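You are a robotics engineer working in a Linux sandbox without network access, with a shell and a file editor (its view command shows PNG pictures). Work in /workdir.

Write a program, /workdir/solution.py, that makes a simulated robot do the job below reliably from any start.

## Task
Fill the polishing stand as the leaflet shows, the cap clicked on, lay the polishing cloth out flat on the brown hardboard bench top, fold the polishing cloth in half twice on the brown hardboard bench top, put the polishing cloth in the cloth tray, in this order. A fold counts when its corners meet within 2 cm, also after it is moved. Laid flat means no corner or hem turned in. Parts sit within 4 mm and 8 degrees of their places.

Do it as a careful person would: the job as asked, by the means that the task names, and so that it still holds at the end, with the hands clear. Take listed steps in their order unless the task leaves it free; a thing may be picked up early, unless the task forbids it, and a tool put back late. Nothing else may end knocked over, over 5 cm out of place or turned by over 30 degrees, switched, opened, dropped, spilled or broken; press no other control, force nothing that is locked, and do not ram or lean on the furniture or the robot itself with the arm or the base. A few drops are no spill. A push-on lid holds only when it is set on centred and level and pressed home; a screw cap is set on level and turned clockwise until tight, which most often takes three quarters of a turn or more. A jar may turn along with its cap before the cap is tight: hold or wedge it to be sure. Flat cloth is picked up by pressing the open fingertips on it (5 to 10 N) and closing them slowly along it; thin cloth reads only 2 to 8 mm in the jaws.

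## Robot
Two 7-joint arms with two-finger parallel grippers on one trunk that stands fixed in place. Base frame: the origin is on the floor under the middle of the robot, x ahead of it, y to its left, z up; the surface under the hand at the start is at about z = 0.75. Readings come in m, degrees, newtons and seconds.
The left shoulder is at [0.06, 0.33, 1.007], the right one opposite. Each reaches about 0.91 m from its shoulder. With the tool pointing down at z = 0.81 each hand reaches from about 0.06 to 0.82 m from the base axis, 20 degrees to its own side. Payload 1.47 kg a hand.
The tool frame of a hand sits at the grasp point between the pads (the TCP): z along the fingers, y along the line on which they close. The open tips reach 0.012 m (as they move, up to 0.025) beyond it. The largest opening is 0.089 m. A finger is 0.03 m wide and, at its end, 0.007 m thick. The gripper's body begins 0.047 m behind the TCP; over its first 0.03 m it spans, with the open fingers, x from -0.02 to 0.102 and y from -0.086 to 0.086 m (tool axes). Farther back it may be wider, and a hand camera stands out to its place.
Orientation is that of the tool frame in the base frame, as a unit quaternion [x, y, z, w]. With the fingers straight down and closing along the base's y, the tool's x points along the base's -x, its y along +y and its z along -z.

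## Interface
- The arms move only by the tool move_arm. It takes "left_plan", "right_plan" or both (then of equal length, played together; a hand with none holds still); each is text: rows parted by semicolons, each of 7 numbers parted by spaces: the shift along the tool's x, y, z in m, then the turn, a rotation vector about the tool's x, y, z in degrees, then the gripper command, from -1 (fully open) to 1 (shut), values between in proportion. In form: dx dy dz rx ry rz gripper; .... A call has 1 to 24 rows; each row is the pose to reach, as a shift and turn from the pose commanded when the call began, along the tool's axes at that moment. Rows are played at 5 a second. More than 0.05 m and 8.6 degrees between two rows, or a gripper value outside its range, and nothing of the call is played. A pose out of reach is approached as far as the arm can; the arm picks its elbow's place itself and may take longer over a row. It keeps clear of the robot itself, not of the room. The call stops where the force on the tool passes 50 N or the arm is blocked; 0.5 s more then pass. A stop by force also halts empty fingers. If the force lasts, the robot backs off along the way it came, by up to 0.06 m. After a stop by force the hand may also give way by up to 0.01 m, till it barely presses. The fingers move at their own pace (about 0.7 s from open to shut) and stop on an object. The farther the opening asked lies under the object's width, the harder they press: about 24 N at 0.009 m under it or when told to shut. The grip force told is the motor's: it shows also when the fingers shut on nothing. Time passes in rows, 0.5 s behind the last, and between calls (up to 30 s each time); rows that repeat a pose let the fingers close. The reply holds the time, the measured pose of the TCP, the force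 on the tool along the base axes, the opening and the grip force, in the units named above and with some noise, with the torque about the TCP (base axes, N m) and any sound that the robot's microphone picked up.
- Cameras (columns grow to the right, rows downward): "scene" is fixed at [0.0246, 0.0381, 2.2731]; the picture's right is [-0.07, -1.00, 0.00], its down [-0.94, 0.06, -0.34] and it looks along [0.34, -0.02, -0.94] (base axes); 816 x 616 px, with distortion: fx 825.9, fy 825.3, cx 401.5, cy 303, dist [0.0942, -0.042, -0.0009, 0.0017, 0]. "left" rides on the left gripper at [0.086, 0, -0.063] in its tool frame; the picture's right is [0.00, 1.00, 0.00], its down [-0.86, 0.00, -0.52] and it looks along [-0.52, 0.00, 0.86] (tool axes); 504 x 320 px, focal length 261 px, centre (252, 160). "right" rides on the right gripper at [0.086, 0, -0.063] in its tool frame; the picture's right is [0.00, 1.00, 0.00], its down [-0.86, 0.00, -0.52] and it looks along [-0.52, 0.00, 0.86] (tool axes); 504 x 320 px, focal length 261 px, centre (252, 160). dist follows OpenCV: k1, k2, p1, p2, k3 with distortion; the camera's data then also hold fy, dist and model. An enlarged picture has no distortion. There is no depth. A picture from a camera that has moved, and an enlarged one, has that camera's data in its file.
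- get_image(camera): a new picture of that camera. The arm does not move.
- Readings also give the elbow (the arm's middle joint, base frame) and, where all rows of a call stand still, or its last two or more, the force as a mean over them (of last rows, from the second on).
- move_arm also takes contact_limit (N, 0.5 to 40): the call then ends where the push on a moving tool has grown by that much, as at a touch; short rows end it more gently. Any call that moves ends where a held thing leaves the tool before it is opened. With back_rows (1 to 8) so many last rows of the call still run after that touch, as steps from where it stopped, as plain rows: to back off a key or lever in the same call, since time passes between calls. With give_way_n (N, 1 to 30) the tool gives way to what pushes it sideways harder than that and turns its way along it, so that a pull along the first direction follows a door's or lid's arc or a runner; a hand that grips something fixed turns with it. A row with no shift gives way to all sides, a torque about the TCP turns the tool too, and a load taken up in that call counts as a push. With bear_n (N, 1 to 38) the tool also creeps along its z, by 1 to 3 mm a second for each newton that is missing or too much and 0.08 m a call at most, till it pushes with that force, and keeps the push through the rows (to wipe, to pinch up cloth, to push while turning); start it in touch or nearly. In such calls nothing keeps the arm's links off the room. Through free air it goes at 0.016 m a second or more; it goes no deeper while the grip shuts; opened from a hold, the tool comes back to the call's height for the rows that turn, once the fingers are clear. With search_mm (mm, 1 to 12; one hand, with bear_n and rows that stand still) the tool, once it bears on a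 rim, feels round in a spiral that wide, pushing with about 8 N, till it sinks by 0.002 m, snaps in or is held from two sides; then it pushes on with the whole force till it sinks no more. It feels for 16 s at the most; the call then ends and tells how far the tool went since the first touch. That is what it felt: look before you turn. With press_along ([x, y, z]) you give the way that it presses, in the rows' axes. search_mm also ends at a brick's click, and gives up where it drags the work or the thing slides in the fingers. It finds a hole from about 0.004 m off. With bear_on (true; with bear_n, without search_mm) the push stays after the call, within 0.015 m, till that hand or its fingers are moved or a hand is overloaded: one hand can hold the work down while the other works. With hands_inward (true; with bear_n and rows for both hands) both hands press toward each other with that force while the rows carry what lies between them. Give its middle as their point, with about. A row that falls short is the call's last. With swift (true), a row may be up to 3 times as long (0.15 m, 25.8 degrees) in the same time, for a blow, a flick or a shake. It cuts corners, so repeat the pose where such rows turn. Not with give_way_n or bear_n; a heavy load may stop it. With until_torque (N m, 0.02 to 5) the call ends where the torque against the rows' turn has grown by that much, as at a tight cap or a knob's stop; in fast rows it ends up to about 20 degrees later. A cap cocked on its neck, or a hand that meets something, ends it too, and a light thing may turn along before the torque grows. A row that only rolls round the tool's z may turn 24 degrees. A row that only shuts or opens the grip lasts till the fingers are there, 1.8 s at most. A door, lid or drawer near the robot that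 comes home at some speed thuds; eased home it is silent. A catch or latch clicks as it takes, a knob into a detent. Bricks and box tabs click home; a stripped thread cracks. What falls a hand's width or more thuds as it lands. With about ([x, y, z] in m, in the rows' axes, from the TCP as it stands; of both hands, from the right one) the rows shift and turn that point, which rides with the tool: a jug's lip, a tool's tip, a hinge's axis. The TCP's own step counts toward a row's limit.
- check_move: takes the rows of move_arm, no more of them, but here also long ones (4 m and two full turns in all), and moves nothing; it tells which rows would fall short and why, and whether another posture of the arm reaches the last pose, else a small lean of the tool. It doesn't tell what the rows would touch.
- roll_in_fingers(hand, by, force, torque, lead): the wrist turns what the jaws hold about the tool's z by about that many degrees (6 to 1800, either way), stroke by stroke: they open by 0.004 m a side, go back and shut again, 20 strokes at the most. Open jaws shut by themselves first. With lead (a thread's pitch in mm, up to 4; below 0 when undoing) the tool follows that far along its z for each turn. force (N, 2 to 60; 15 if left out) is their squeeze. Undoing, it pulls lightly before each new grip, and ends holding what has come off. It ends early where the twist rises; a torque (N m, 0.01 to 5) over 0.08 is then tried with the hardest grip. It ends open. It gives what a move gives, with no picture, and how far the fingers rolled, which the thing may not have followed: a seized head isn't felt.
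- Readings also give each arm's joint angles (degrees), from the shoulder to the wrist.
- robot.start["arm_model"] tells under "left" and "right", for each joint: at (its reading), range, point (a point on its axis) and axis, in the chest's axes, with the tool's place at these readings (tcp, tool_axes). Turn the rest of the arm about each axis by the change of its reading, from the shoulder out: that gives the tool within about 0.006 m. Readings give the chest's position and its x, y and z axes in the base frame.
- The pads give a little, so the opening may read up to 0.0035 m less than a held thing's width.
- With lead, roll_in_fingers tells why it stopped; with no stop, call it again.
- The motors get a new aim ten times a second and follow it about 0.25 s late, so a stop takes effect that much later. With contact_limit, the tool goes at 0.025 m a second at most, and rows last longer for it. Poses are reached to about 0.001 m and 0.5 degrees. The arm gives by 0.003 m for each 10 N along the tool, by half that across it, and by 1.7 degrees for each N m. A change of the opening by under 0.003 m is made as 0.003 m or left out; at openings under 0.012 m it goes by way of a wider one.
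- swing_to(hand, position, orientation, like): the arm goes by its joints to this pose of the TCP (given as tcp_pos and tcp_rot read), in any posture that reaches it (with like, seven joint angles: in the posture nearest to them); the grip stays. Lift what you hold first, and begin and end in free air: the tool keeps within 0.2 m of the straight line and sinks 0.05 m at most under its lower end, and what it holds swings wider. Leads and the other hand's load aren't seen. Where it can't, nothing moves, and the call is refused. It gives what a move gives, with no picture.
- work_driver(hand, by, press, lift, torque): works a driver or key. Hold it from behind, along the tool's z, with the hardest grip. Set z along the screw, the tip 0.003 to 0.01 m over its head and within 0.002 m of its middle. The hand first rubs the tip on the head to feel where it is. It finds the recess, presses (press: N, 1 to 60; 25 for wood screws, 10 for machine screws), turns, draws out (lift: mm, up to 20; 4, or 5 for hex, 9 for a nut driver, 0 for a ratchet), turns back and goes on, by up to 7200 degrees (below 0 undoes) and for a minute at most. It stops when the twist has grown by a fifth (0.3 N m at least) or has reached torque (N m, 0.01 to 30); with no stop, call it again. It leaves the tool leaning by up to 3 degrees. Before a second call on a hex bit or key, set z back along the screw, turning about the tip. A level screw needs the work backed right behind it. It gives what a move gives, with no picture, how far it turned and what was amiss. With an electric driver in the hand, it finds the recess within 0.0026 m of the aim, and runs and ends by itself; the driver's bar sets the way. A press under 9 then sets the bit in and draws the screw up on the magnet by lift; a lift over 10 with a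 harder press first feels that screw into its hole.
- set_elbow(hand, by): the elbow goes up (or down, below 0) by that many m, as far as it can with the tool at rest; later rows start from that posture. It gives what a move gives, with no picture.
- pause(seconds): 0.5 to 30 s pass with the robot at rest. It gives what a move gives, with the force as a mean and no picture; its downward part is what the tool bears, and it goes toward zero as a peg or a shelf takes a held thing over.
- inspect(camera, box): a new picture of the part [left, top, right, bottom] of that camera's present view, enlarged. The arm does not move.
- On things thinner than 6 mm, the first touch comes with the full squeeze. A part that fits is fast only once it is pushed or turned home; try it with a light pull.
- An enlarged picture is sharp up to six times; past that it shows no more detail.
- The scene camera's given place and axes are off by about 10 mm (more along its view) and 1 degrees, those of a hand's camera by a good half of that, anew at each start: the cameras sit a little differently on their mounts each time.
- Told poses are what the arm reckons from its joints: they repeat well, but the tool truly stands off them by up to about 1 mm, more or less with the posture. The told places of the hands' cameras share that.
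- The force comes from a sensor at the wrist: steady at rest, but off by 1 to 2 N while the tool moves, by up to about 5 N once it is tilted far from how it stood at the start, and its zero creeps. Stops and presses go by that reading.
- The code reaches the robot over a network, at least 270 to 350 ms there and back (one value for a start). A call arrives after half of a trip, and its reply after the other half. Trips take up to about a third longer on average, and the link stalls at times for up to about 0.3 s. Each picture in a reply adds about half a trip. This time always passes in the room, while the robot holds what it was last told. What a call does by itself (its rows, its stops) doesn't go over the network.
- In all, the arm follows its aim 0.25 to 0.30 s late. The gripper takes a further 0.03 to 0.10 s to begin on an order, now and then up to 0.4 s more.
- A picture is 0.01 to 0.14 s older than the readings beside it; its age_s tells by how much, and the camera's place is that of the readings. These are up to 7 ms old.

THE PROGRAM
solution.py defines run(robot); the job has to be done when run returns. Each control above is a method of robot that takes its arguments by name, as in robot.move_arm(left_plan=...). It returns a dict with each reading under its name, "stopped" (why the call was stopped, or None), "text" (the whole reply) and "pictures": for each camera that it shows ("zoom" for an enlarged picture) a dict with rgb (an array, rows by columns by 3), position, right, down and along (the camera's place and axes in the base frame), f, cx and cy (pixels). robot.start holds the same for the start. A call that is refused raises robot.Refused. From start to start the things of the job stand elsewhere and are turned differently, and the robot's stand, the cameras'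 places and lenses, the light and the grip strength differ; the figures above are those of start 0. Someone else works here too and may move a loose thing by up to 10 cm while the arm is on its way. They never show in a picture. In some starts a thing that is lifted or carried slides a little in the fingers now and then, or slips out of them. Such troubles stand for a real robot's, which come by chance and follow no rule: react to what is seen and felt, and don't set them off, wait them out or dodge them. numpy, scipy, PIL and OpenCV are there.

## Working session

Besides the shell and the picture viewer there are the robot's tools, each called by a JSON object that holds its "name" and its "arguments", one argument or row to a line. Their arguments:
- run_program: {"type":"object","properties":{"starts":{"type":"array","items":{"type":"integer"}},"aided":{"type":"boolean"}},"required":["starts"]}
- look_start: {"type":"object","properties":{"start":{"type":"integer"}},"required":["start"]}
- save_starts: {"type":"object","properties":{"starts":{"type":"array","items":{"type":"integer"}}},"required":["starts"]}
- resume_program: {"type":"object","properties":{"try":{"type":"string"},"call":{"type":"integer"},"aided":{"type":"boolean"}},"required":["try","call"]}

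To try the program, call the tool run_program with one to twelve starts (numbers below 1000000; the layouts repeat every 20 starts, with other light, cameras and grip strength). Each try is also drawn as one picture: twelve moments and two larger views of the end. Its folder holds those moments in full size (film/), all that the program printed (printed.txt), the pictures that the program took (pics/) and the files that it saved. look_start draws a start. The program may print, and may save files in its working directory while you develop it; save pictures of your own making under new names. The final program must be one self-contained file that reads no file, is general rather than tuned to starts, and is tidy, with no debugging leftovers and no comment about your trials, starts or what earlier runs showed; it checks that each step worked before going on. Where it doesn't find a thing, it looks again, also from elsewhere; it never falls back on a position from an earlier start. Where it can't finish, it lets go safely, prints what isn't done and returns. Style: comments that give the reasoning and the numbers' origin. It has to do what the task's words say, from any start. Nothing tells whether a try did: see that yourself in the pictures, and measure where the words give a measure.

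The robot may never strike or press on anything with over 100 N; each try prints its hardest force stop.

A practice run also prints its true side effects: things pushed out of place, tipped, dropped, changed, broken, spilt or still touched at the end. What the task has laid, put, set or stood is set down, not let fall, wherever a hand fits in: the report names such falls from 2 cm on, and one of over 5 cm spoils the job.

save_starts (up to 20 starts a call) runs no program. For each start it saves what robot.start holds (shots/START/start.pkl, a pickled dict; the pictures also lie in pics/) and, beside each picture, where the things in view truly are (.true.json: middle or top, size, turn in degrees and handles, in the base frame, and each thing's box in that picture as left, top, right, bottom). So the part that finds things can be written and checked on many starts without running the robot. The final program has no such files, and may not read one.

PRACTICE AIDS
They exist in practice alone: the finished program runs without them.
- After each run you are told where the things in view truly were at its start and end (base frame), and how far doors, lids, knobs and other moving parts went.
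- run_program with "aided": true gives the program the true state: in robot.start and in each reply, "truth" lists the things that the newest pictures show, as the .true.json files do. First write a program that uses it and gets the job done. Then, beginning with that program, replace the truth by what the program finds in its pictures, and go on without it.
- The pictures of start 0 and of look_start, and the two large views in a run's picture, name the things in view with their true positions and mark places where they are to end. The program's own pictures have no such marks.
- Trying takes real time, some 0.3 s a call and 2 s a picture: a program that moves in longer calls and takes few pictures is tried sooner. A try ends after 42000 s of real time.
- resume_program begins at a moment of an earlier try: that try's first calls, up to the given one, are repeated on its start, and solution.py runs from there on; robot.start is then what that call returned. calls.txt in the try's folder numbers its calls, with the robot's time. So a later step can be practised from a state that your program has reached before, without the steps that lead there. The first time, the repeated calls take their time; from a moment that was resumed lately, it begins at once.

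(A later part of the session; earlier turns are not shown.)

```bash
cd /workdir && ls && wc -l src/*.py exp/*.py dev/*.py && cat src/00*.py src/10_motion.py
```

```text
dev
exp
pics
runs
shots
solution.py
src
start0
v
   402 src/10_motion.py
   295 src/20_camera.py
   236 src/30_shapes.py
    63 src/35_bench.py
   358 src/40_kit.py
   112 src/50_outline.py
   146 src/60_hands.py
   435 src/70_cloth.py
    11 exp/a1.py
   166 exp/c1.py
   112 exp/c2.py
    43 exp/e1.py
    30 exp/e2.py
    24 exp/e3.py
    32 exp/e4.py
    41 exp/e5.py
    22 exp/lib1.py
    89 exp/lib2.py
    52 exp/lib3.py
    10 dev/build.py
    62 dev/debug.py
    27 dev/fake.py
    52 dev/fake2.py
    19 dev/kin.py
    10 dev/load.py
    15 dev/mont.py
    29 dev/t_cal.py
    33 dev/t_col.py
    17 dev/t_geo.py
    41 dev/t_geo2.py
    11 dev/t_grip.py
    28 dev/t_hold.py
    15 dev/t_ov.py
    18 dev/t_pairs.py
    32 dev/t_parts.py
    10 dev/t_reach.py
    18 dev/t_room.py
    13 dev/t_x.py
  3129 total
import copy
import itertools
import math
import re
from functools import cached_property

import cv2
import numpy as np
from scipy import ndimage, optimize, spatial
from scipy.spatial.transform import Rotation

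# ----------------------------------------------------------------------------
# Motion
# ----------------------------------------------------------------------------

OPEN = 0.089            # largest opening of a gripper, m
ROW_STEP = 0.048        # just under the 0.05 m that a row may travel
ROW_TURN = 8.3          # just under the 8.6 degrees that a row may turn
MAX_ROWS = 24
CAMERA_LEAN = 31.1      # a hand camera looks this many degrees off the fingers
STRAIGHT = 40           # with the elbow bent by fewer degrees the arm is as good as straight
UP = np.array([0.0, 0.0, 1.0])


class Trouble(Exception):
    """A step did not work; the message says which."""


def tip_reach(opening):
    """How far the fingertips stand beyond the TCP.

    The fingers ride on 0.055 m links, which gives the 0.012 m (open) to
    0.025 m that the robot's description states.
    """
    return math.sqrt(0.055 ** 2 - (opening / 2 - 0.009) ** 2) - 0.030


def finger_boxes(opening):
    """The fingers as boxes (low, high) in the tool frame, measured from a side view.

    A finger is 0.007 m thick over its last 0.011 m and 0.012 m up to 0.04 m
    from its tip; above that its links flare outward.
    """
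    tip, half, boxes = tip_reach(opening), opening / 2, []
    for low, high, inner, outer in ((0.0, 0.011, 0.0, 0.007), (0.011, 0.040, 0.0, 0.012),
                                    (0.040, 0.047, -0.004, 0.021), (0.047, 0.054, -0.008, 0.033),
                                    (0.054, 0.075, -0.008, 0.048)):
        for side in (-1, 1):
            y = sorted((side * (half + inner), side * (half + outer)))
            boxes.append(([-0.016, y[0], tip - high], [0.016, y[1], tip - low]))
    return boxes


def hand_boxes(opening):
    """Fingers with their links, palm, camera and wrist as boxes, from the description and side views."""
    links = min(opening / 2 + 0.048, 0.086)
    return finger_boxes(opening) + [([-0.022, -links, -0.11], [0.022, links, -0.05]),
                                    ([-0.02, -0.05, -0.077], [0.05, 0.05, -0.047]),
                                    ([0.05, -0.045, -0.115], [0.105, 0.045, -0.047]),
                                    ([-0.05, -0.055, -0.25], [0.055, 0.055, -0.077])]


def clearance(boxes, p, R, points):
    """The least distance from boxes that ride with the tool to points in the room."""
    local = (points - p) @ R
    local = local[np.abs(local[:, :2]).max(axis=1) < 0.14]
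    if not len(local):
        return 0.03
    return min(np.linalg.norm(np.maximum(np.maximum(low - local, local - high), 0), axis=1).min()
               for low, high in boxes)


def lowest(boxes, p, R):
    """The height of the lowest corner of boxes that ride with the tool."""
    return p[2] + min(np.minimum(R[2] * low, R[2] * high).sum() for low, high in boxes)


def box_corners(low, high):
    return np.array(list(itertools.product(*zip(low, high))), float)


def wrap(angle, period=360.0):
    """The equivalent of an angle in degrees that lies nearest to zero."""
    return (angle + period / 2) % period - period / 2


def heading(v):
    return math.degrees(math.atan2(v[1], v[0]))


def direction(angle):
    return np.array([math.cos(math.radians(angle)), math.sin(math.radians(angle))])


def left_of(v):
    return np.array([-v[1], v[0]])


def at(xy, z):
    return np.array([xy[0], xy[1], z], float)


def unit(v):
    return np.asarray(v, float) / max(np.linalg.norm(v), 1e-12)


def turn(axis, degrees):
    return Rotation.from_rotvec(unit(axis) * math.radians(degrees)).as_matrix()


def tool(yaw, pitch=0.0, roll=0.0):
    """Tool axes with the fingers down and the camera on the side `yaw`.

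    A positive pitch swings the fingertips toward the camera's side, so that
    the camera looks straight down at CAMERA_LEAN; roll swings them along y.
    """
    c, s = direction(yaw)
    down = np.array([[c, s, 0.0], [s, -c, 0.0], [0.0, 0.0, -1.0]])
    return down @ turn([0, 1, 0], pitch) @ turn([1, 0, 0], roll)


def frame(p, R=None):
    T = np.eye(4)
    T[:3, 3] = p
    if R is not None:
        T[:3, :3] = R
    return T


def moved(T, points):
    return np.asarray(points, float) @ T[:3, :3].T + T[:3, 3]


def rotvec(matrix):
    return np.degrees(Rotation.from_matrix(matrix).as_rotvec())


class Arm:
    """What is known of one arm: its last readings and its kinematics."""

    def __init__(self, name, model, chest):
        self.name = name
        self.model = model
        self.chest = chest
        self.shoulder = (chest + model["point"][0])[:2]
        self.limits = np.array(model["range"])
        self.grip = OPEN                   # the opening last asked for
        self.mount = np.zeros(6)           # correction of the camera's told pose
        self.bench = None                  # the bench's colour in this camera

    def read(self, reply):
        key = self.name + "_"
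        if key + "tcp_pos" not in reply:
            return
        self.p = np.array(reply[key + "tcp_pos"], float)
        self.R = Rotation.from_quat(reply[key + "tcp_rot"]).as_matrix()
        self.force = np.array(reply[key + "wrist_force"], float)
        self.width = float(reply[key + "width"])
        self.joints = np.array(reply[key + "joint angles"], float)

    @property
    def pose(self):
        return frame(self.p, self.R)

    @property
    def tip(self):
        return self.p + tip_reach(self.width) * self.R[:, 2]

    def near(self, p, R):
        return np.linalg.norm(p - self.p) < ROW_STEP and np.linalg.norm(rotvec(self.R.T @ R)) < ROW_TURN

    def azimuth(self, xy):
        return heading(np.asarray(xy)[:2] - self.shoulder)

    def twist(self, p, R):
        """How far the camera's side is turned from the outward direction; the last joint ends near 180."""
        return wrap(heading(R[:, 0]) - self.azimuth(p))

    def reaches(self, p, R):
        return abs(self.twist(p, R)) < 150 and self.posture(p, R) is not None

    def leaning(self, tip, R, opening=0.0, most=60):
        """The pose that brings the fingertips to `tip`, leaning from R no more than reach calls for."""
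        axis = at(direction(self.azimuth(tip) - 90), 0)
        sense = 1 if np.linalg.norm(tip[:2] - self.shoulder) > 0.4 else -1
        for lean in range(0, most + 1, 3):
            axes = turn(axis, sense * lean) @ R
            p = tip - tip_reach(opening) * axes[:, 2]
            q = self.posture(p, axes)
            if q is not None and q[3] > STRAIGHT:
                break
        return p, axes

    def spheres(self, p, R, opening):
        """Middles and radii of spheres that cover the arm and hand at a pose; None if it is out of reach."""
        q = self.posture(p, R)
        if q is None:
            return None
        _, _, points, axes = self.forward(q)
        shoulder, elbow, wrist = points[1], points[3], points[4]
        forearm = wrist + axes[4] * ((elbow - wrist) @ axes[4])
        hand = moved(frame(p, R), [[0, 0, -0.25], [0, 0, -0.07], [0.05, 0, -0.09], [0.086, 0, -0.07],
                                   [0, opening / 2 + 0.02, -0.045], [0, -opening / 2 - 0.02, -0.045],
                                   [0, opening / 2, 0], [0, -opening / 2, 0]])
        links = ((shoulder, elbow, 0.07), (forearm, wrist, 0.055), (wrist, hand[0], 0.055), (hand[0], hand[1], 0.047),
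                 (hand[2], hand[3], 0.033), (hand[4], hand[5], 0.028), (hand[6], hand[7], 0.019))
        return np.concatenate([np.c_[np.linspace(a, b, 8), np.full(8, radius)] for a, b, radius in links])

    def route(self, p, R, spacing=0.09, least=1):
        """Poses on the way to a goal that neither wind up the wrist nor graze the shoulder."""
        twists = self.twist(self.p, self.R), self.twist(p, R)
        leans = [turn(UP, -heading(axes[:, 0])) @ axes for axes in (self.R, R)]
        lean = Rotation.from_matrix(leans[0].T @ leans[1]).as_rotvec()
        # Six degrees of turn count like 0.01 m of way.
        turning = abs(twists[1] - twists[0]) + np.degrees(np.linalg.norm(lean))
        count = max(least, math.ceil(max(np.linalg.norm(p - self.p), turning / 600) / spacing))
        nearest = min(0.24, *(np.linalg.norm(end[:2] - self.shoulder) for end in (self.p, p)))
        poses = []
        for s in np.arange(1, count + 1) / count:
            place = self.p + s * (p - self.p)
            out = place[:2] - self.shoulder
            place[:2] = self.shoulder + unit(out) * max(np.linalg.norm(out), nearest)
            yaw = self.azimuth(place) + twists[0] + s * (twists[1] - twists[0])
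            poses.append((place, turn(UP, yaw) @ leans[0] @ Rotation.from_rotvec(s * lean).as_matrix()))
        return poses

    def forward(self, joints):
        """Tool place and axes, and each joint's point and axis, at these angles."""
        R, t, points, axes = np.eye(3), np.zeros(3), [], []
        for q, q0, point, axis in zip(joints, self.model["at"], self.model["point"], self.model["axis"]):
            points.append(R @ point + t + self.chest)
            axes.append(R @ unit(axis))
            step = turn(axis, q - q0)
            t = t + R @ (point - step @ point)
            R = R @ step
        return (R @ self.model["tcp"] + t + self.chest, R @ np.array(self.model["tool_axes"]).T,
                np.array(points), np.array(axes))

    def posture(self, p, R):
        """Joint angles for a pose with the elbow above the arm's plane, or None."""
        sense = np.sign(self.model["axis"][0][2])
        azimuth = self.azimuth(p)
        q = np.array([sense * azimuth, 5.0, 0.0, 100.0, 0.0, 75.0,
                      sense * wrap(azimuth - heading(R[:, 0] + 1e-3 * R[:, 2]))])
        free = [0, 1, 3, 4, 5, 6]
        for _ in range(60):
            place, axes_now, points, axes = self.forward(q)
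            error = np.r_[p - place, 0.3 * np.radians(rotvec(R @ axes_now.T))]
            if np.linalg.norm(error) < 1e-3:
                inside = np.all((q > self.limits[:, 0] + 3) & (q < self.limits[:, 1] - 3))
                return q if inside else None
            J = np.vstack([np.cross(axes, place - points).T, 0.3 * axes.T])[:, free]
            step = np.degrees(np.linalg.solve(J.T @ J + 1e-4 * np.eye(6), J.T @ error))
            q[free] += step / max(1.0, np.abs(step).max() / 20)
        return None


class Rig:
    """The robot, with moves given as poses in the base frame."""

    def __init__(self, robot):
        self.robot = robot
        start = robot.start
        chest = np.array(start["chest position"], float)
        self.left = Arm("left", start["arm_model"]["left"], chest)
        self.right = Arm("right", start["arm_model"]["right"], chest)
        self.arms = (self.left, self.right)
        self.note(start)

    def note(self, reply):
        self.reply = reply
        for arm in self.arms:
            arm.read(reply)
        return reply

    def other(self, arm):
        return self.right if arm is self.left else self.left

    def play(self, plans, onward=False, **options):
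        """Play {arm: [(place, axes, opening), ...]} row by row; returns why it stopped, if it did.

        Cloth that settles in the fingers makes the robot stop as if it had
        lost its load; with `onward` the remaining rows are played after that.
        """
        count = max(len(rows) for rows in plans.values())
        plans = {arm: rows + rows[-1:] * (count - len(rows)) for arm, rows in plans.items()}
        first, halts = 0, 0
        while first < count:
            texts, last = {}, min(first + MAX_ROWS, count)
            for arm, rows in plans.items():
                texts[arm.name + "_plan"] = "; ".join(
                    " ".join("%.5f" % x for x in (*arm.R.T @ (p - arm.p), *rotvec(arm.R.T @ R), 1 - 2 * opening / OPEN))
                    for p, R, opening in rows[first:last])
            try:
                stop = self.note(self.robot.move_arm(**texts, **options))["stopped"]
            except self.robot.Refused as refusal:
                return "refused: %s" % refusal
            row = re.search(r"row (\d+)", stop or "")
            reached = min(first + int(row.group(1)), last) if row else last
            for arm, rows in plans.items():
                arm.grip = rows[reached - 1][2]
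            if stop:
                halts += 1
                if not (onward and "left the tool" in stop and halts < 6):
                    return stop
                # The arms lag behind the rows: take up the last one that is a single step away.
                first = next((k for k in range(reached - 1, first, -1)
                              if all(arm.near(*rows[k][:2]) for arm, rows in plans.items())), first)
            elif "bear_n" not in options and any(np.linalg.norm(rows[last - 1][0] - arm.p) > 0.012
                                                 for arm, rows in plans.items()):
                log("   SHORT", re.sub(r"(left|right)_[^|]*\|", "", self.reply["text"].replace("\n", " | "))[:400])  #D
                return "fell short"
            else:
                first = last
        return None

    def follow(self, paths, step=0.04, **options):
        """Move along {arm: [(place, axes, opening), ...]}, the arms in step.

        An entry of None keeps what went before. `step` is the length of a
        row, so five times it is the speed.
        """
        last = {arm: (arm.p, arm.R, arm.grip) for arm in paths}
        plans = {arm: [] for arm in paths}
        for k in range(max(len(path) for path in paths.values())):
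            goal, rows = {}, 1
            for arm, path in paths.items():
                point = path[k] if k < len(path) else (None, None, None)
                goal[arm] = [old if new is None else new for old, new in zip(last[arm], point)]
                rows = max(rows, math.ceil(np.linalg.norm(goal[arm][0] - last[arm][0]) / min(step, ROW_STEP)),
                           math.ceil(np.linalg.norm(rotvec(last[arm][1].T @ goal[arm][1])) / (ROW_TURN - 1)))
            for arm in paths:
                (p0, R0, w0), (p1, R1, w1) = last[arm], goal[arm]
                swing = Rotation.from_matrix(R0.T @ R1).as_rotvec()
                for s in np.arange(1, rows + 1) / rows:
                    plans[arm].append((p0 + s * (p1 - p0), R0 @ Rotation.from_rotvec(s * swing).as_matrix(),
                                       w0 + s * (w1 - w0)))
                last[arm] = goal[arm]
        return self.play(plans, **options)

    def go(self, arm, p=None, R=None, width=None, step=0.04, **options):
        return self.follow({arm: [(p, R, width)]}, step, **options)

    def travel(self, goals, height=0.0, step=0.04):
        """Rise to `height` if lower, cross over and come down to {arm: (place, axes, opening)}.

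        Returns what went amiss, if anything.
        """
        count = max(len(arm.route(p, R)) for arm, (p, R, _) in goals.items())
        paths = {}
        for arm, (p, R, width) in goals.items():
            top = max(height, min(arm.p[2], p[2]))
            paths[arm] = ([(at(arm.p, max(arm.p[2], top)), None, None)]
                          + [(at(place, max(place[2], top)), axes, width) for place, axes in arm.route(p, R, least=count)]
                          + [(p, None, None)])
        stop = self.follow(paths, step)
        # Where an arm lags or has been loaded, a second, short move takes up the rest.
        if not stop and any(np.linalg.norm(arm.p - goal[0]) > 0.002 for arm, goal in goals.items()):
            stop = self.follow({arm: [goal] for arm, goal in goals.items()}, step)
        return stop

    def set_grip(self, arm, width, rows=1, **options):
        widths = np.linspace(arm.grip, width, rows + 1)[1:]
        return self.play({arm: [(arm.p, arm.R, w) for w in widths]}, **options)

    def swing(self, arm, p, R):
        """Go by the joints into the plain elbow-up posture; False if the robot refuses."""
        like = arm.posture(p, R)
        if like is None:
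            return False
        try:
            self.note(self.robot.swing_to(hand=arm.name, position=[float(x) for x in p],
                                          orientation=[float(x) for x in Rotation.from_matrix(R).as_quat()],
                                          like=[float(x) for x in like]))
        except self.robot.Refused:
            return False
        return True

    def unwind(self, arm):
        """Rows let the elbow wander; once it is far round, swing back to the plain posture up high."""
        if abs(arm.joints[2]) > 75 or abs(arm.joints[4]) > 120:
            xy = arm.shoulder + [0.36, 0.0]
            self.go(arm, at(arm.p, 1.08))
            self.go(arm, at(xy, 1.08))
            self.swing(arm, at(xy, 1.09), tool(0))

    def views_from(self, arm, poses, height):
        views = []
        for p, R in poses:
            self.travel({arm: (p, R, OPEN)}, height, ROW_STEP)
            views.append(self.look(arm))
        return views

    def pause(self, seconds=0.5):
        self.note(self.robot.pause(seconds=seconds))

    def look(self, arm):
        picture = self.robot.get_image(camera=arm.name)["pictures"][arm.name]
        view = View(picture, arm.mount, arm.width, arm.bench)
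        if arm.bench is None:
            arm.bench = view.bench
        return viewcat: 'src/00*.py': No such file or directory
```

```bash
cd /workdir && cat src/70_cloth.py
```

```text
# ----------------------------------------------------------------------------
# Spreading, folding and stowing the cloth
# ----------------------------------------------------------------------------

# Camera x, y from the stand's, yaw and pitch for looking over the right arm's side.
TRAY_SURVEY = [(0.42, -0.35, 60, 25), (0.50, -0.45, 95, 10), (0.56, -0.45, 15, 38), (0.47, -0.60, 0, 27),
               (0.54, -0.75, -25, 38), (0.50, -0.75, -70, 10)]
X, Y = np.eye(2)
CORNER_OPENING, CORNER_INSET = 0.055, 0.040
# Fingertips behind their last place and over the bench while they lay hanging cloth down. Its
# low edge touches first and is dragged for some centimetres, which draws the sheet straight.
LAY_OPEN = [(0.345, 0.275), (0.28, 0.24), (0.16, 0.145), (0.04, 0.045), (0.0, 0.022)]
LAY_FOLDED = [(0.23, 0.165), (0.23, 0.145), (0.15, 0.11), (0.03, 0.035), (0.0, 0.016)]
HANG = 0.33
FOLD_INSET = 0.019      # a finger's half width and a little: its whole tip is on the cloth


class Cloth:
    """The work on the cloth."""

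    def __init__(self, rig, bench, stand, standing):
        self.rig, self.bench, self.z = rig, bench, bench.z
        self.left, self.right = rig.arms
        self.hands = Hands(rig, bench)
        self.stand, self.standing = stand, standing
        self.tray = self.fixtures = self.site = None
        self.spoiled = []                  # places where a pinch has failed or has just let go

    # Looking

    def begin(self):
        """Calibrate the right camera, find the tray and choose where to work."""
        self.park(self.left)
        for turned in (0, 15, -15):
            views = self.rig.views_from(self.right, [
                camera_pose([x, self.stand.T[1, 3] + y, self.z + SURVEY_HEIGHT - 0.04 * (k % 2)], yaw + turned, pitch)
                for k, (x, y, yaw, pitch) in enumerate(TRAY_SURVEY)], self.z + 0.25)
            mount, _, agreed = fit_mount(views, self.z, 0.0003)
            log("right mount", mount, agreed)  #D
            if agreed >= 30:
                self.right.mount = mount
            for view in views:
                view.correct(self.right.mount)
            self.bench.add(views)
            if self.find_tray(views):
                return self.choose_site()
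        raise Trouble("the tray was not found")

    def park(self, arm):
        side = 1 if arm is self.left else -1
        self.rig.travel({arm: (at(arm.shoulder + [0.32, 0.12 * side], self.z + 0.33), tool(0), OPEN)},
                        self.z + 0.33, ROW_STEP)

    def find_tray(self, views):
        beside = self.bench.chart.points(0)[..., 1] < self.stand.T[1, 3] - 0.3
        T, rating = find_fixture(TRAY, views, self.bench.chart, self.z, self.bench.top * beside)
        log("tray", T[:2, 3], heading(T[:, 0]), rating)  #D
        if rating > 0.25:
            self.tray = Thing(TRAY, T)
            walls = [polyline(rectangle([0, 0], half, half, z), 0.004)[0]
                     for half in (TRAY_HALF, TRAY_HALF - 0.004) for z in np.linspace(0.002, TRAY_TOP, 6)]
            walls = moved(T, np.concatenate(walls))
            self.hands.obstacles = np.concatenate([self.standing, walls])
            self.fixtures = spatial.cKDTree(np.concatenate([self.stand.cloud, walls])[:, :2])
        return rating > 0.25

    def choose_site(self):
        """The middle of the square in which the flat cloth has the most room and is best within reach."""
        things = [self.stand.cloud[::5], self.tray.cloud[::20], self.bench.leaflet[self.bench.leaflet[:, 2] < self.z + 0.02]]

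        def merit(xy):
            corners = rectangle(xy, SIDE / 2, SIDE / 2, 0)[:, :2]
            reach = [np.linalg.norm(corner - arm.shoulder) for corner, arm in
                     zip(corners, (self.right, self.right, self.left, self.left))]
            stand, tray, leaflet = [np.abs(points[:, :2] - xy).max(axis=1).min() - SIDE / 2 for points in things]
            margins = np.array([self.bench.margin(corners) - 0.015, stand - 0.005, tray, leaflet + 0.01,
                                min(reach) - 0.19, 0.77 - max(reach)])
            return -np.exp(-margins / 0.015).sum()

        middle = self.stand.T[:2, 3] + [-0.09, -0.335]
        self.site = max((middle + offset for offset in itertools.product(np.arange(-0.05, 0.06, 0.01),
                                                                         np.arange(-0.06, 0.06, 0.005))), key=merit)
        log("site", self.site, self.site - middle, merit(self.site))  #D

    def look(self):
        """The cloth's outline from both hands' cameras; they move if it is not all in view."""
        centre = self.site
        for aside in (None, (0, 0), (0, -0.15), (0, 0.15), (0.1, 0), (0, 0)):
            self.rig.travel({arm: (*camera_pose(at(centre + side * 0.14 * Y, self.z + 0.45), 0, 24), OPEN)
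                             for arm, side in ((self.left, 1), (self.right, -1))}, self.z + CROSSING + 0.03, ROW_STEP)
            outline = Outline([self.rig.look(arm) for arm in self.rig.arms],
                              Chart(centre - 0.42, centre + 0.42, 0.001), self.z)
            found = outline.area > 0.08 * SIDE ** 2
            if found and (outline.whole or aside is not None):
                return outline
            centre = np.clip(outline.middle, self.site - 0.15, self.site + 0.15) if found else self.site + (aside or 0)
        raise Trouble("the cloth was not found")

    def in_place(self, outline, spots):
        """Whether the cloth still lies under the hands as it was seen; someone may have moved it."""
        arm = max(spots, key=lambda arm: arm is self.right)
        lost, gained = outline.differs(self.rig.look(arm), spots[arm], self.z)
        log("   differs %.2f %.2f" % (lost, gained))  #D
        return lost < 0.15

    def grip(self, outline, stance, opening, force=PRESS):
        """Go over a stance and pinch there; returns the hands that hold cloth."""
        spots = dict(zip(self.rig.arms, stance.spots))
        stop = self.hands.glide(self.hands.approach(stance), 0.04, opening)
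        if stop or not self.in_place(outline, spots):
            log("   no grip", stop)  #D
            return []
        return self.hands.pinch(spots, force)

    def run_up(self, last, toward, longest):
        """How far behind the hands' last stance hanging cloth can come down on the bare bench."""
        hem = np.linspace(*last.but(half=last.half + 0.02).spots, 20)
        for far in np.arange(longest, 0, -0.005):
            line = hem - far * toward
            if self.bench.margin(line) > 0.01 and self.fixtures.query(line)[0].min() > 0.005:
                return far
        return 0.0

    # Laying it out flat

    def is_flat(self, outline):
        """A corner or hem turned in shortens a side or a diagonal; a fold takes area."""
        return (outline.whole and outline.area > 0.965 * SIDE ** 2 and outline.waviness < 0.007
                and np.abs(outline.sides - SIDE).max() < 0.01
                and np.abs(outline.diagonals - math.sqrt(2) * SIDE).max() < 0.012)

    def doubt(self, corner):
        return corner.flaw + 3.0 * sum(np.linalg.norm(corner.xy - xy) < 0.05 for xy in self.spoiled)

    def pairs(self, outline):
        """Pairs of corners, anticlockwise, the likeliest ends of one hem first."""
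        pairs = []
        for a, b in itertools.permutations(outline.corners, 2):
            chord, way = b.xy - a.xy, (b.way - a.way) % outline.length
            if 0.08 < np.linalg.norm(chord) < SIDE + 0.013 and way < 0.42:
                between = [c.flaw for c in outline.corners if 0.03 < (c.way - a.way) % outline.length < way - 0.03]
                cost = (self.doubt(a) + self.doubt(b) + 1.5 * (2 - (a.after - b.before) @ unit(chord))
                        + 2 * max(0.0, 2.5 - min(between, default=9)) + 20 * max(0.0, way - SIDE - 0.02))
                pairs.append((cost, a, b))
        return sorted(pairs, key=lambda pair: pair[0])

    def spread_plans(self, outline):
        """Ways to take two corners and lay the cloth down by them, with their costs.

        The fingers close along a corner's diagonal, and the hands turn with the cloth so
        that the same face stays up: a corner that is rolled over ends up turned in.
        """
        for cost, a, b in self.pairs(outline)[:8]:
            for sense in (1, -1):
                corners = (a, b)[::sense]
                for deeper, turns in itertools.product((0.0, 0.02), itertools.product((0, 25, -25), repeat=2)):
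                    spots = [corner.xy + (CORNER_INSET + deeper) * corner.inward for corner in corners]
                    grip = Stance.on(*spots, (0, 0))
                    if abs(grip.angle) > 110:
                        continue
                    for sides in itertools.product((90, -90), repeat=2):
                        ends = np.array([wrap(90 - 90 * sense - 45 * sense * hand + side + turned)
                                         for hand, side, turned in zip((1, -1), sides, turns)])
                        inward = [heading(corner.inward) + side + turned for corner, side, turned in zip(corners, sides, turns)]
                        yaws = ends + grip.angle + wrap(inward - ends - grip.angle)
                        twist = sum(abs(yaw - arm.azimuth(xy)) for arm, xy, yaw in zip(self.rig.arms, spots, yaws))
                        yield (cost + abs(grip.angle) / 120 + np.abs(turns).sum() / 30 + 75 * deeper + twist / 600,
                               grip.but(yaws=yaws), ends, sense)

    def spread(self, outline):
        """Lift the cloth by two corners and lay it down by dragging; False if no two can be taken."""
        hands = self.hands
        for cost, grip, ends, sense in sorted(self.spread_plans(outline), key=lambda plan: plan[0])[:600]:
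            pitches = [hands.pitch_for(arm, xy, yaw, CORNER_OPENING)
                       for arm, xy, yaw in zip(self.rig.arms, grip.spots, grip.yaws)]
            if None in pitches:
                continue
            grip = grip.but(pitches=pitches)
            last = Stance(self.site - sense * (SIDE / 2 - 0.028) * X, LAY_OPEN[-1][1], 0.0, 0.128, ends)
            start = self.run_up(last, -sense * X, LAY_OPEN[0][0])
            hang = last.but(middle=last.middle + sense * start * X, height=HANG, half=grip.half)
            lift = [grip.but(height=0.03), grip.but(height=0.08)] + [
                grip.toward(hang, share).but(height=min(HANG, 0.08 + 0.4 * share)) for share in np.arange(1, 7) / 6]
            if hands.allows(hands.approach(grip) + [grip], CORNER_OPENING) and hands.allows(lift + [last]):
                break
        else:
            return False
        log("  spread cost %.1f sense %d angle %.0f" % (cost, sense, grip.angle), grip.yaws, ends, grip.pitches, *grip.spots)  #D
        if not self.take_corners(outline, grip):
            return True
        stop = hands.glide(lift)
        half = hands.stretch(0.29)
        stop = stop or hands.glide([last.but(middle=last.middle + sense * min(far, start) * X, height=height, half=half)
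                                    for far, height in LAY_OPEN])
        log("   laid", stop, self.left.width, self.right.width)  #D
        self.spoiled = [arm.tip[:2] for arm in self.rig.arms]
        self.release_corners({arm: unit(arm.R[:2, 1] * np.sign(arm.R[:2, 1] @ (side * Y - sense * X)))
                              for arm, side in ((self.left, 1), (self.right, -1))})
        return True

    def take_corners(self, outline, grip):
        """Pinch with both hands; an empty one tries once more, wider and further in."""
        hands, spots = self.hands, dict(zip(self.rig.arms, grip.spots))
        holding = self.grip(outline, grip, CORNER_OPENING)
        if len(holding) == 1:
            arm = self.rig.other(holding[0])
            inward = arm.R[:2, 1] * np.sign(arm.R[:2, 1] @ (outline.middle - spots[arm]))
            hands.shift({arm: [(0.03 * UP, 0.02), (at(0.012 * inward, 0.03), 0.075)]})
            holding += hands.pinch({arm: spots[arm] + 0.012 * inward})
        if len(holding) < 2:
            self.spoiled += [spots[arm] for arm in spots if arm not in holding]
            hands.withdraw(self.rig.arms, max(0.04, self.left.grip, self.right.grip))
        return len(holding) == 2

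    def release_corners(self, outward):
        """Let go, and comb the pinched pleat out with the inner finger."""
        hands = self.hands
        moves = {}
        for arm, out in outward.items():
            low = self.z + 0.005 - arm.tip[2]
            far = self.sweep_room(arm, out, 0.035)
            moves[arm] = [(at(out * 0.015, 0), 0.03), (at(out * 0.015, low), None), (at(out * (0.015 + far), low), None)]
        hands.shift(moves, 0.01)
        hands.withdraw(list(outward))

    def sweep_room(self, arm, out, opening):
        """How far a low hand can go on outward, up to 0.045 m."""
        p = arm.p + UP * (self.z + 0.005 - arm.tip[2])
        return next((far for far in np.arange(0.045, 0, -0.005)
                     if self.hands.room(p + at(out * (0.015 + far), 0), arm.R, opening) > 0.004
                     and arm.posture(p + at(out * (0.015 + far), 0), arm.R) is not None), 0.0)

    def gather(self, outline):
        """Lift the cloth by one corner and trail it over the bench, which shakes out folds and bares others."""
        hands = self.hands
        options = []
        for corner, arm, side, deeper in itertools.product(outline.corners, self.rig.arms, (90, -90, 45, -45), (0, 0.03)):
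            xy, yaw = corner.xy + (CORNER_INSET + deeper) * corner.inward, heading(corner.inward) + side
            yaw = arm.azimuth(xy) + wrap(yaw - arm.azimuth(xy))
            options.append((self.doubt(corner) + (abs(side) < 90) + 75 * deeper + abs(yaw - arm.azimuth(xy)) / 300
                            + 2 * np.linalg.norm(xy - arm.shoulder), arm, xy, yaw))
        options += [(99, arm, outline.middle, yaw) for arm in self.rig.arms for yaw in (0, 45, -45, 90, -90)]
        for _, arm, xy, yaw in sorted(options, key=lambda option: option[0]):
            pitch = hands.pitch_for(arm, xy, yaw, 0.065)
            if pitch is not None:
                break
        else:
            raise Trouble("the cloth is out of reach")
        log("  gather", arm.name, xy, yaw, pitch)  #D
        self.park(self.rig.other(arm))
        self.rig.travel({arm: (*arm.leaning(at(xy, self.z + POISED), tool(yaw, pitch), 0.065), 0.065)},
                        self.z + CROSSING + 0.02)
        self.spoiled.append(xy)
        if hands.pinch({arm: xy}):
            end = self.site - 0.13 * X
            way = [(xy, 0.1), ((xy + self.site) / 2, 0.3), (self.site + 0.1 * X, 0.44), (self.site + 0.12 * X, 0.33),
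                   (self.site, 0.15), (end + 0.02 * X, 0.04), (end, 0.02)]
            self.rig.follow({arm: [(*arm.leaning(at(place, self.z + height), tool(yaw * max(0, 1 - k / 2))), None)
                                   for k, (place, height) in enumerate(way)]}, 0.03, onward=True)
            self.spoiled = [end]
        hands.withdraw([arm], 0.05)

    def smooth(self, outline):
        """Press the two corners of the shorter diagonal down and slide them to where a flat square has them."""
        quad, middle = outline.quad, outline.quad.mean(axis=0)
        spin = heading(sum(turn(UP, -90 * k)[:2, :2] @ (corner - middle) for k, corner in enumerate(quad)))
        goals = np.array([middle + (SIDE / math.sqrt(2) + 0.004) * direction(spin + 90 * k) for k in range(4)])
        first = int(outline.diagonals.argmin())
        ends = sorted((first, first + 2), key=lambda k: -quad[k][1])
        spots = [quad[k] + 0.03 * unit(middle - quad[k]) for k in ends]
        shifts = [goals[k] - quad[k] for k in ends]
        for yaws in itertools.product((0, 45, -45, 90, -90), repeat=2):
            pitches = [self.hands.pitch_for(arm, xy + shift, yaw, 0.02)
                       for arm, xy, shift, yaw in zip(self.rig.arms, spots, shifts, yaws)]
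            if None not in pitches:
                stance = Stance.on(*spots, yaws, pitches)
                if self.hands.allows(self.hands.approach(stance) + [stance]):
                    break
        else:
            return False
        log("  smooth", *[(1000 * shift).round() for shift in shifts])  #D
        if not self.hands.glide(self.hands.approach(stance), 0.04, 0.0) and self.hands.land(dict(zip(self.rig.arms, spots)), 4):
            self.hands.shift({arm: [(at(shift, 0), None)] for arm, shift in zip(self.rig.arms, shifts)}, 0.006, bear_n=4)
        self.hands.withdraw(self.rig.arms)
        return True

    def only_wrinkled(self, outline):
        """Whether all four corners lie bare, so that pulling is all that is left to do."""
        true = [corner for corner in outline.corners if corner.flaw < 1.8
                and np.linalg.norm(outline.quad - corner.xy, axis=1).min() < 0.003]
        return len(true) == 4 and outline.area > 0.85 * SIDE ** 2

    def flatten(self):
        """Spread the cloth until it lies flat; returns its outline."""
        areas, pulls = [], 0
        for _ in range(20):
            outline = self.look()
            if self.is_flat(outline):
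                return outline
            if pulls < 2 and self.only_wrinkled(outline) and self.smooth(outline):
                pulls += 1
                continue
            areas.append(outline.area / SIDE ** 2)
            stuck = len(areas) > 3 and max(areas[-3:]) < min(0.85, areas[-4] + 0.05)
            if stuck or not self.spread(outline):
                self.gather(outline)
                areas = []
            pulls = 0
        raise Trouble("the cloth does not lie flat")

    # Folding

    def fold_plans(self, outline, creases, angles):
        """Grips on both ends of a middle line and the angles to lay it down at, with their costs."""
        for crease in creases:
            middle, along, _, _ = outline.axes(crease)
            ends = [middle + sense * along * (outline.extent(middle, sense * along) - FOLD_INSET) for sense in (1, -1)]
            for spots, sides in itertools.product((ends, ends[::-1]), itertools.product((90, -90), repeat=2)):
                grip = Stance.on(*spots, (0, 0))
                grip = grip.but(yaws=grip.angle + np.array(sides))
                twist = sum(abs(yaw - arm.azimuth(xy)) for arm, xy, yaw in zip(self.rig.arms, spots, grip.yaws))
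                stretch = max(0.0, *(np.linalg.norm(xy - arm.shoulder) - 0.68 for arm, xy in zip(self.rig.arms, spots)))
                # Leaning helps where the wrists would come too close to each other or to a forearm.
                for angle, lean in itertools.product(angles, (0, -8, 12)):
                    if abs(grip.angle) < 120 and abs(angle - grip.angle) < 100:
                        yield twist / 5 + 600 * stretch + abs(angle - grip.angle) + 3 * abs(lean), grip, lean, angle

    def fold(self, outline, creases, lays, opening, force, layers):
        """Pinch both ends of a middle line, lift so that the halves hang, and lay them down to one side.

        `lays` gives, for each angle of the hands, the direction to drag in. Returns
        whether the cloth was lifted, or None if no grip can be had.
        """
        hands = self.hands
        for _, grip, lean, angle in sorted(self.fold_plans(outline, creases, lays), key=lambda plan: plan[0]):
            pitches = [hands.pitch_for(arm, xy, yaw, opening, lean)
                       for arm, xy, yaw in zip(self.rig.arms, grip.spots, grip.yaws)]
            if None in pitches:
                continue
            grip, toward = grip.but(pitches=pitches), direction(lays[angle])
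            last = grip.but(middle=self.site + SIDE / 4 * toward, angle=angle, yaws=grip.yaws + angle - grip.angle)
            start = self.run_up(last, toward, LAY_FOLDED[0][0])
            lay = [last.but(middle=last.middle - min(far, start) * toward, height=height) for far, height in LAY_FOLDED]
            lay = blended([grip.but(height=0.17), lay[0]], 3) + lay[1:]
            if start > 0.17 and hands.allows(hands.approach(grip) + [grip], opening) and hands.allows(lay):
                break
        else:
            log("  no way to fold")  #D
            return None
        log("  fold angle %.0f to %.0f start %.3f" % (grip.angle, angle, start), grip.yaws, grip.pitches, *grip.spots)  #D
        holding = self.grip(outline, grip, opening, force)
        if len(holding) < 2 or min(arm.width for arm in holding) < layers:
            self.unpinch(opening)
            return False
        hands.glide([grip.but(height=0.03), grip.but(height=0.17)], 0.015)
        half = hands.stretch(2 * grip.half + 0.012)
        stop = hands.glide([stance.but(half=half) for stance in lay], 0.018)
        log("   laid", stop, self.left.width, self.right.width)  #D
        self.release_crease(toward)
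        return True

    def unpinch(self, opening):
        """Undo a pinch: open again while pressing, which draws the pleat out."""
        if min(arm.tip[2] for arm in self.rig.arms) < self.z + 0.015:
            self.rig.play({arm: [(arm.p, arm.R, w) for w in np.linspace(arm.grip, opening, 7)[1:]]
                           for arm in self.rig.arms}, onward=True, bear_n=PRESS)
        self.hands.withdraw(self.rig.arms)

    def release_crease(self, toward):
        """Open with the inner fingers at rest, and let them push the crease over as they leave."""
        self.hands.shift({arm: [(at(0.015 * toward, 0.002), 0.03), (at(0.03 * toward, 0.004), None),
                                (at(0.06 * toward, 0.004), None)] for arm in self.rig.arms}, 0.01)
        self.hands.withdraw(self.rig.arms)

    def fold_once(self, outline):
        """The first crease ends up pointing away from the robot, so that the hands are side by side for the second."""
        return self.fold(outline, (X, Y), {-90: -90, 90: -90, -75: -75, -60: -60}, 0.05, PRESS, ONE_LAYER)

    def fold_again(self, outline, opening=0.06, force=PRESS):
        across = min(outline.box[1] - outline.box[0], outline.box[2] - outline.box[1], key=np.linalg.norm)
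        return self.fold(outline, [unit(across)], {0: 180, 15: 195}, opening, force, 0.0042)

    # Stowing

    def stow(self, outline, side):
        """Scoop up the folded cloth at a closed side and trail it over the wall into the tray."""
        rig, arm = self.rig, self.right
        self.park(self.left)
        middle, out, _, _ = outline.axes(side)
        edge = middle + out * outline.extent(middle, out)
        way = self.trail(edge - 0.012 * out, heading(out))
        spin = min((90, -90), key=lambda spin: max(abs(wrap(yaw + spin - arm.azimuth(xy))) for xy, yaw, _ in way))

        def pose(xy, yaw, height, opening, lean=25):
            """The tool's pose with the inner edge of its lower fingertip at a place."""
            R = turn(at(direction(yaw + 90), 0), lean) @ tool(yaw + spin)
            lower = R[:, 1] * np.sign(R[:2, 1] @ direction(yaw))
            tip = at(xy, self.z + height + 0.007 * math.sin(math.radians(lean)))
            return tip - lower * opening / 2 - tip_reach(opening) * R[:, 2], R, opening

        yaw, before, under = heading(out), edge + 0.008 * out, edge - 0.012 * out
        rig.travel({arm: pose(before, yaw, 0.06, 0.05)}, self.z + CROSSING, ROW_STEP)
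        if not self.in_place(outline, {arm: edge}):
            return False
        rig.go(arm, *pose(before, yaw, 0.008, 0.05), step=0.01)
        rig.go(arm, *pose(before, yaw, -0.004, 0.05), step=0.002, contact_limit=2)
        height = arm.p[2] - pose(before, yaw, 0, 0.05)[0][2] + 0.0006
        rig.follow({arm: [pose(before, yaw, height, 0.05), pose(under, yaw, height, 0.05)]}, 0.008, onward=True)
        rig.play({arm: [pose(under, yaw, height, opening) for opening in np.linspace(0.05, 0.01, 7)[1:]]
                  + [(*pose(under, yaw, height, 0.008)[:2], 0.0)] * 2}, onward=True)
        log("  scoop h %.1f w %.1f" % (1000 * height, 1000 * arm.width))  #D
        if arm.width > 0.0045:
            stop = rig.follow({arm: [(*pose(xy, yaw, height, 0.006)[:2], 0.0) for xy, yaw, height in way]}, 0.012, onward=True)
            log("  trailed", stop, arm.width)  #D
        out = direction(heading(-arm.R[:, 2]))
        self.hands.shift({arm: [(at(0.008 * out, 0), 0.022)] * 2}, 0.005)
        self.hands.withdraw([arm])
        return True

    def trail(self, start, yaw):
        """Places, headings and heights for fingertips that tow the cloth into the tray, as a car tows a trailer."""
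        centre = self.tray.T[:2, 3]
        axis = max((direction(heading(self.tray.T[:, 0]) + 90 * k) for k in range(4)),
                   key=lambda axis: axis @ (centre - start))
        goal = centre + 0.058 * axis
        gate = centre - min(0.16, 0.7 * (centre - start) @ axis) * axis
        share = np.linspace(0, 1, 200)[:, None]
        handles = [start, start + 0.05 * direction(yaw), gate, gate, goal]
        path = sum(math.comb(4, k) * share ** k * (1 - share) ** (4 - k) * handle for k, handle in enumerate(handles))
        axle, way, gone = start - 0.11 * direction(yaw), [], 0.0
        for before, xy in zip(path, path[1:]):
            axle, gone = xy + 0.11 * unit(axle - xy), gone + np.linalg.norm(xy - before)
            left = np.linalg.norm(goal - xy)
            way.append((xy, heading(xy - axle), min(0.075, 0.004 + 1.2 * gone, TRAY_FLOOR + 0.006 + 0.6 * left)))
        return way[3::8] + way[-1:]
```

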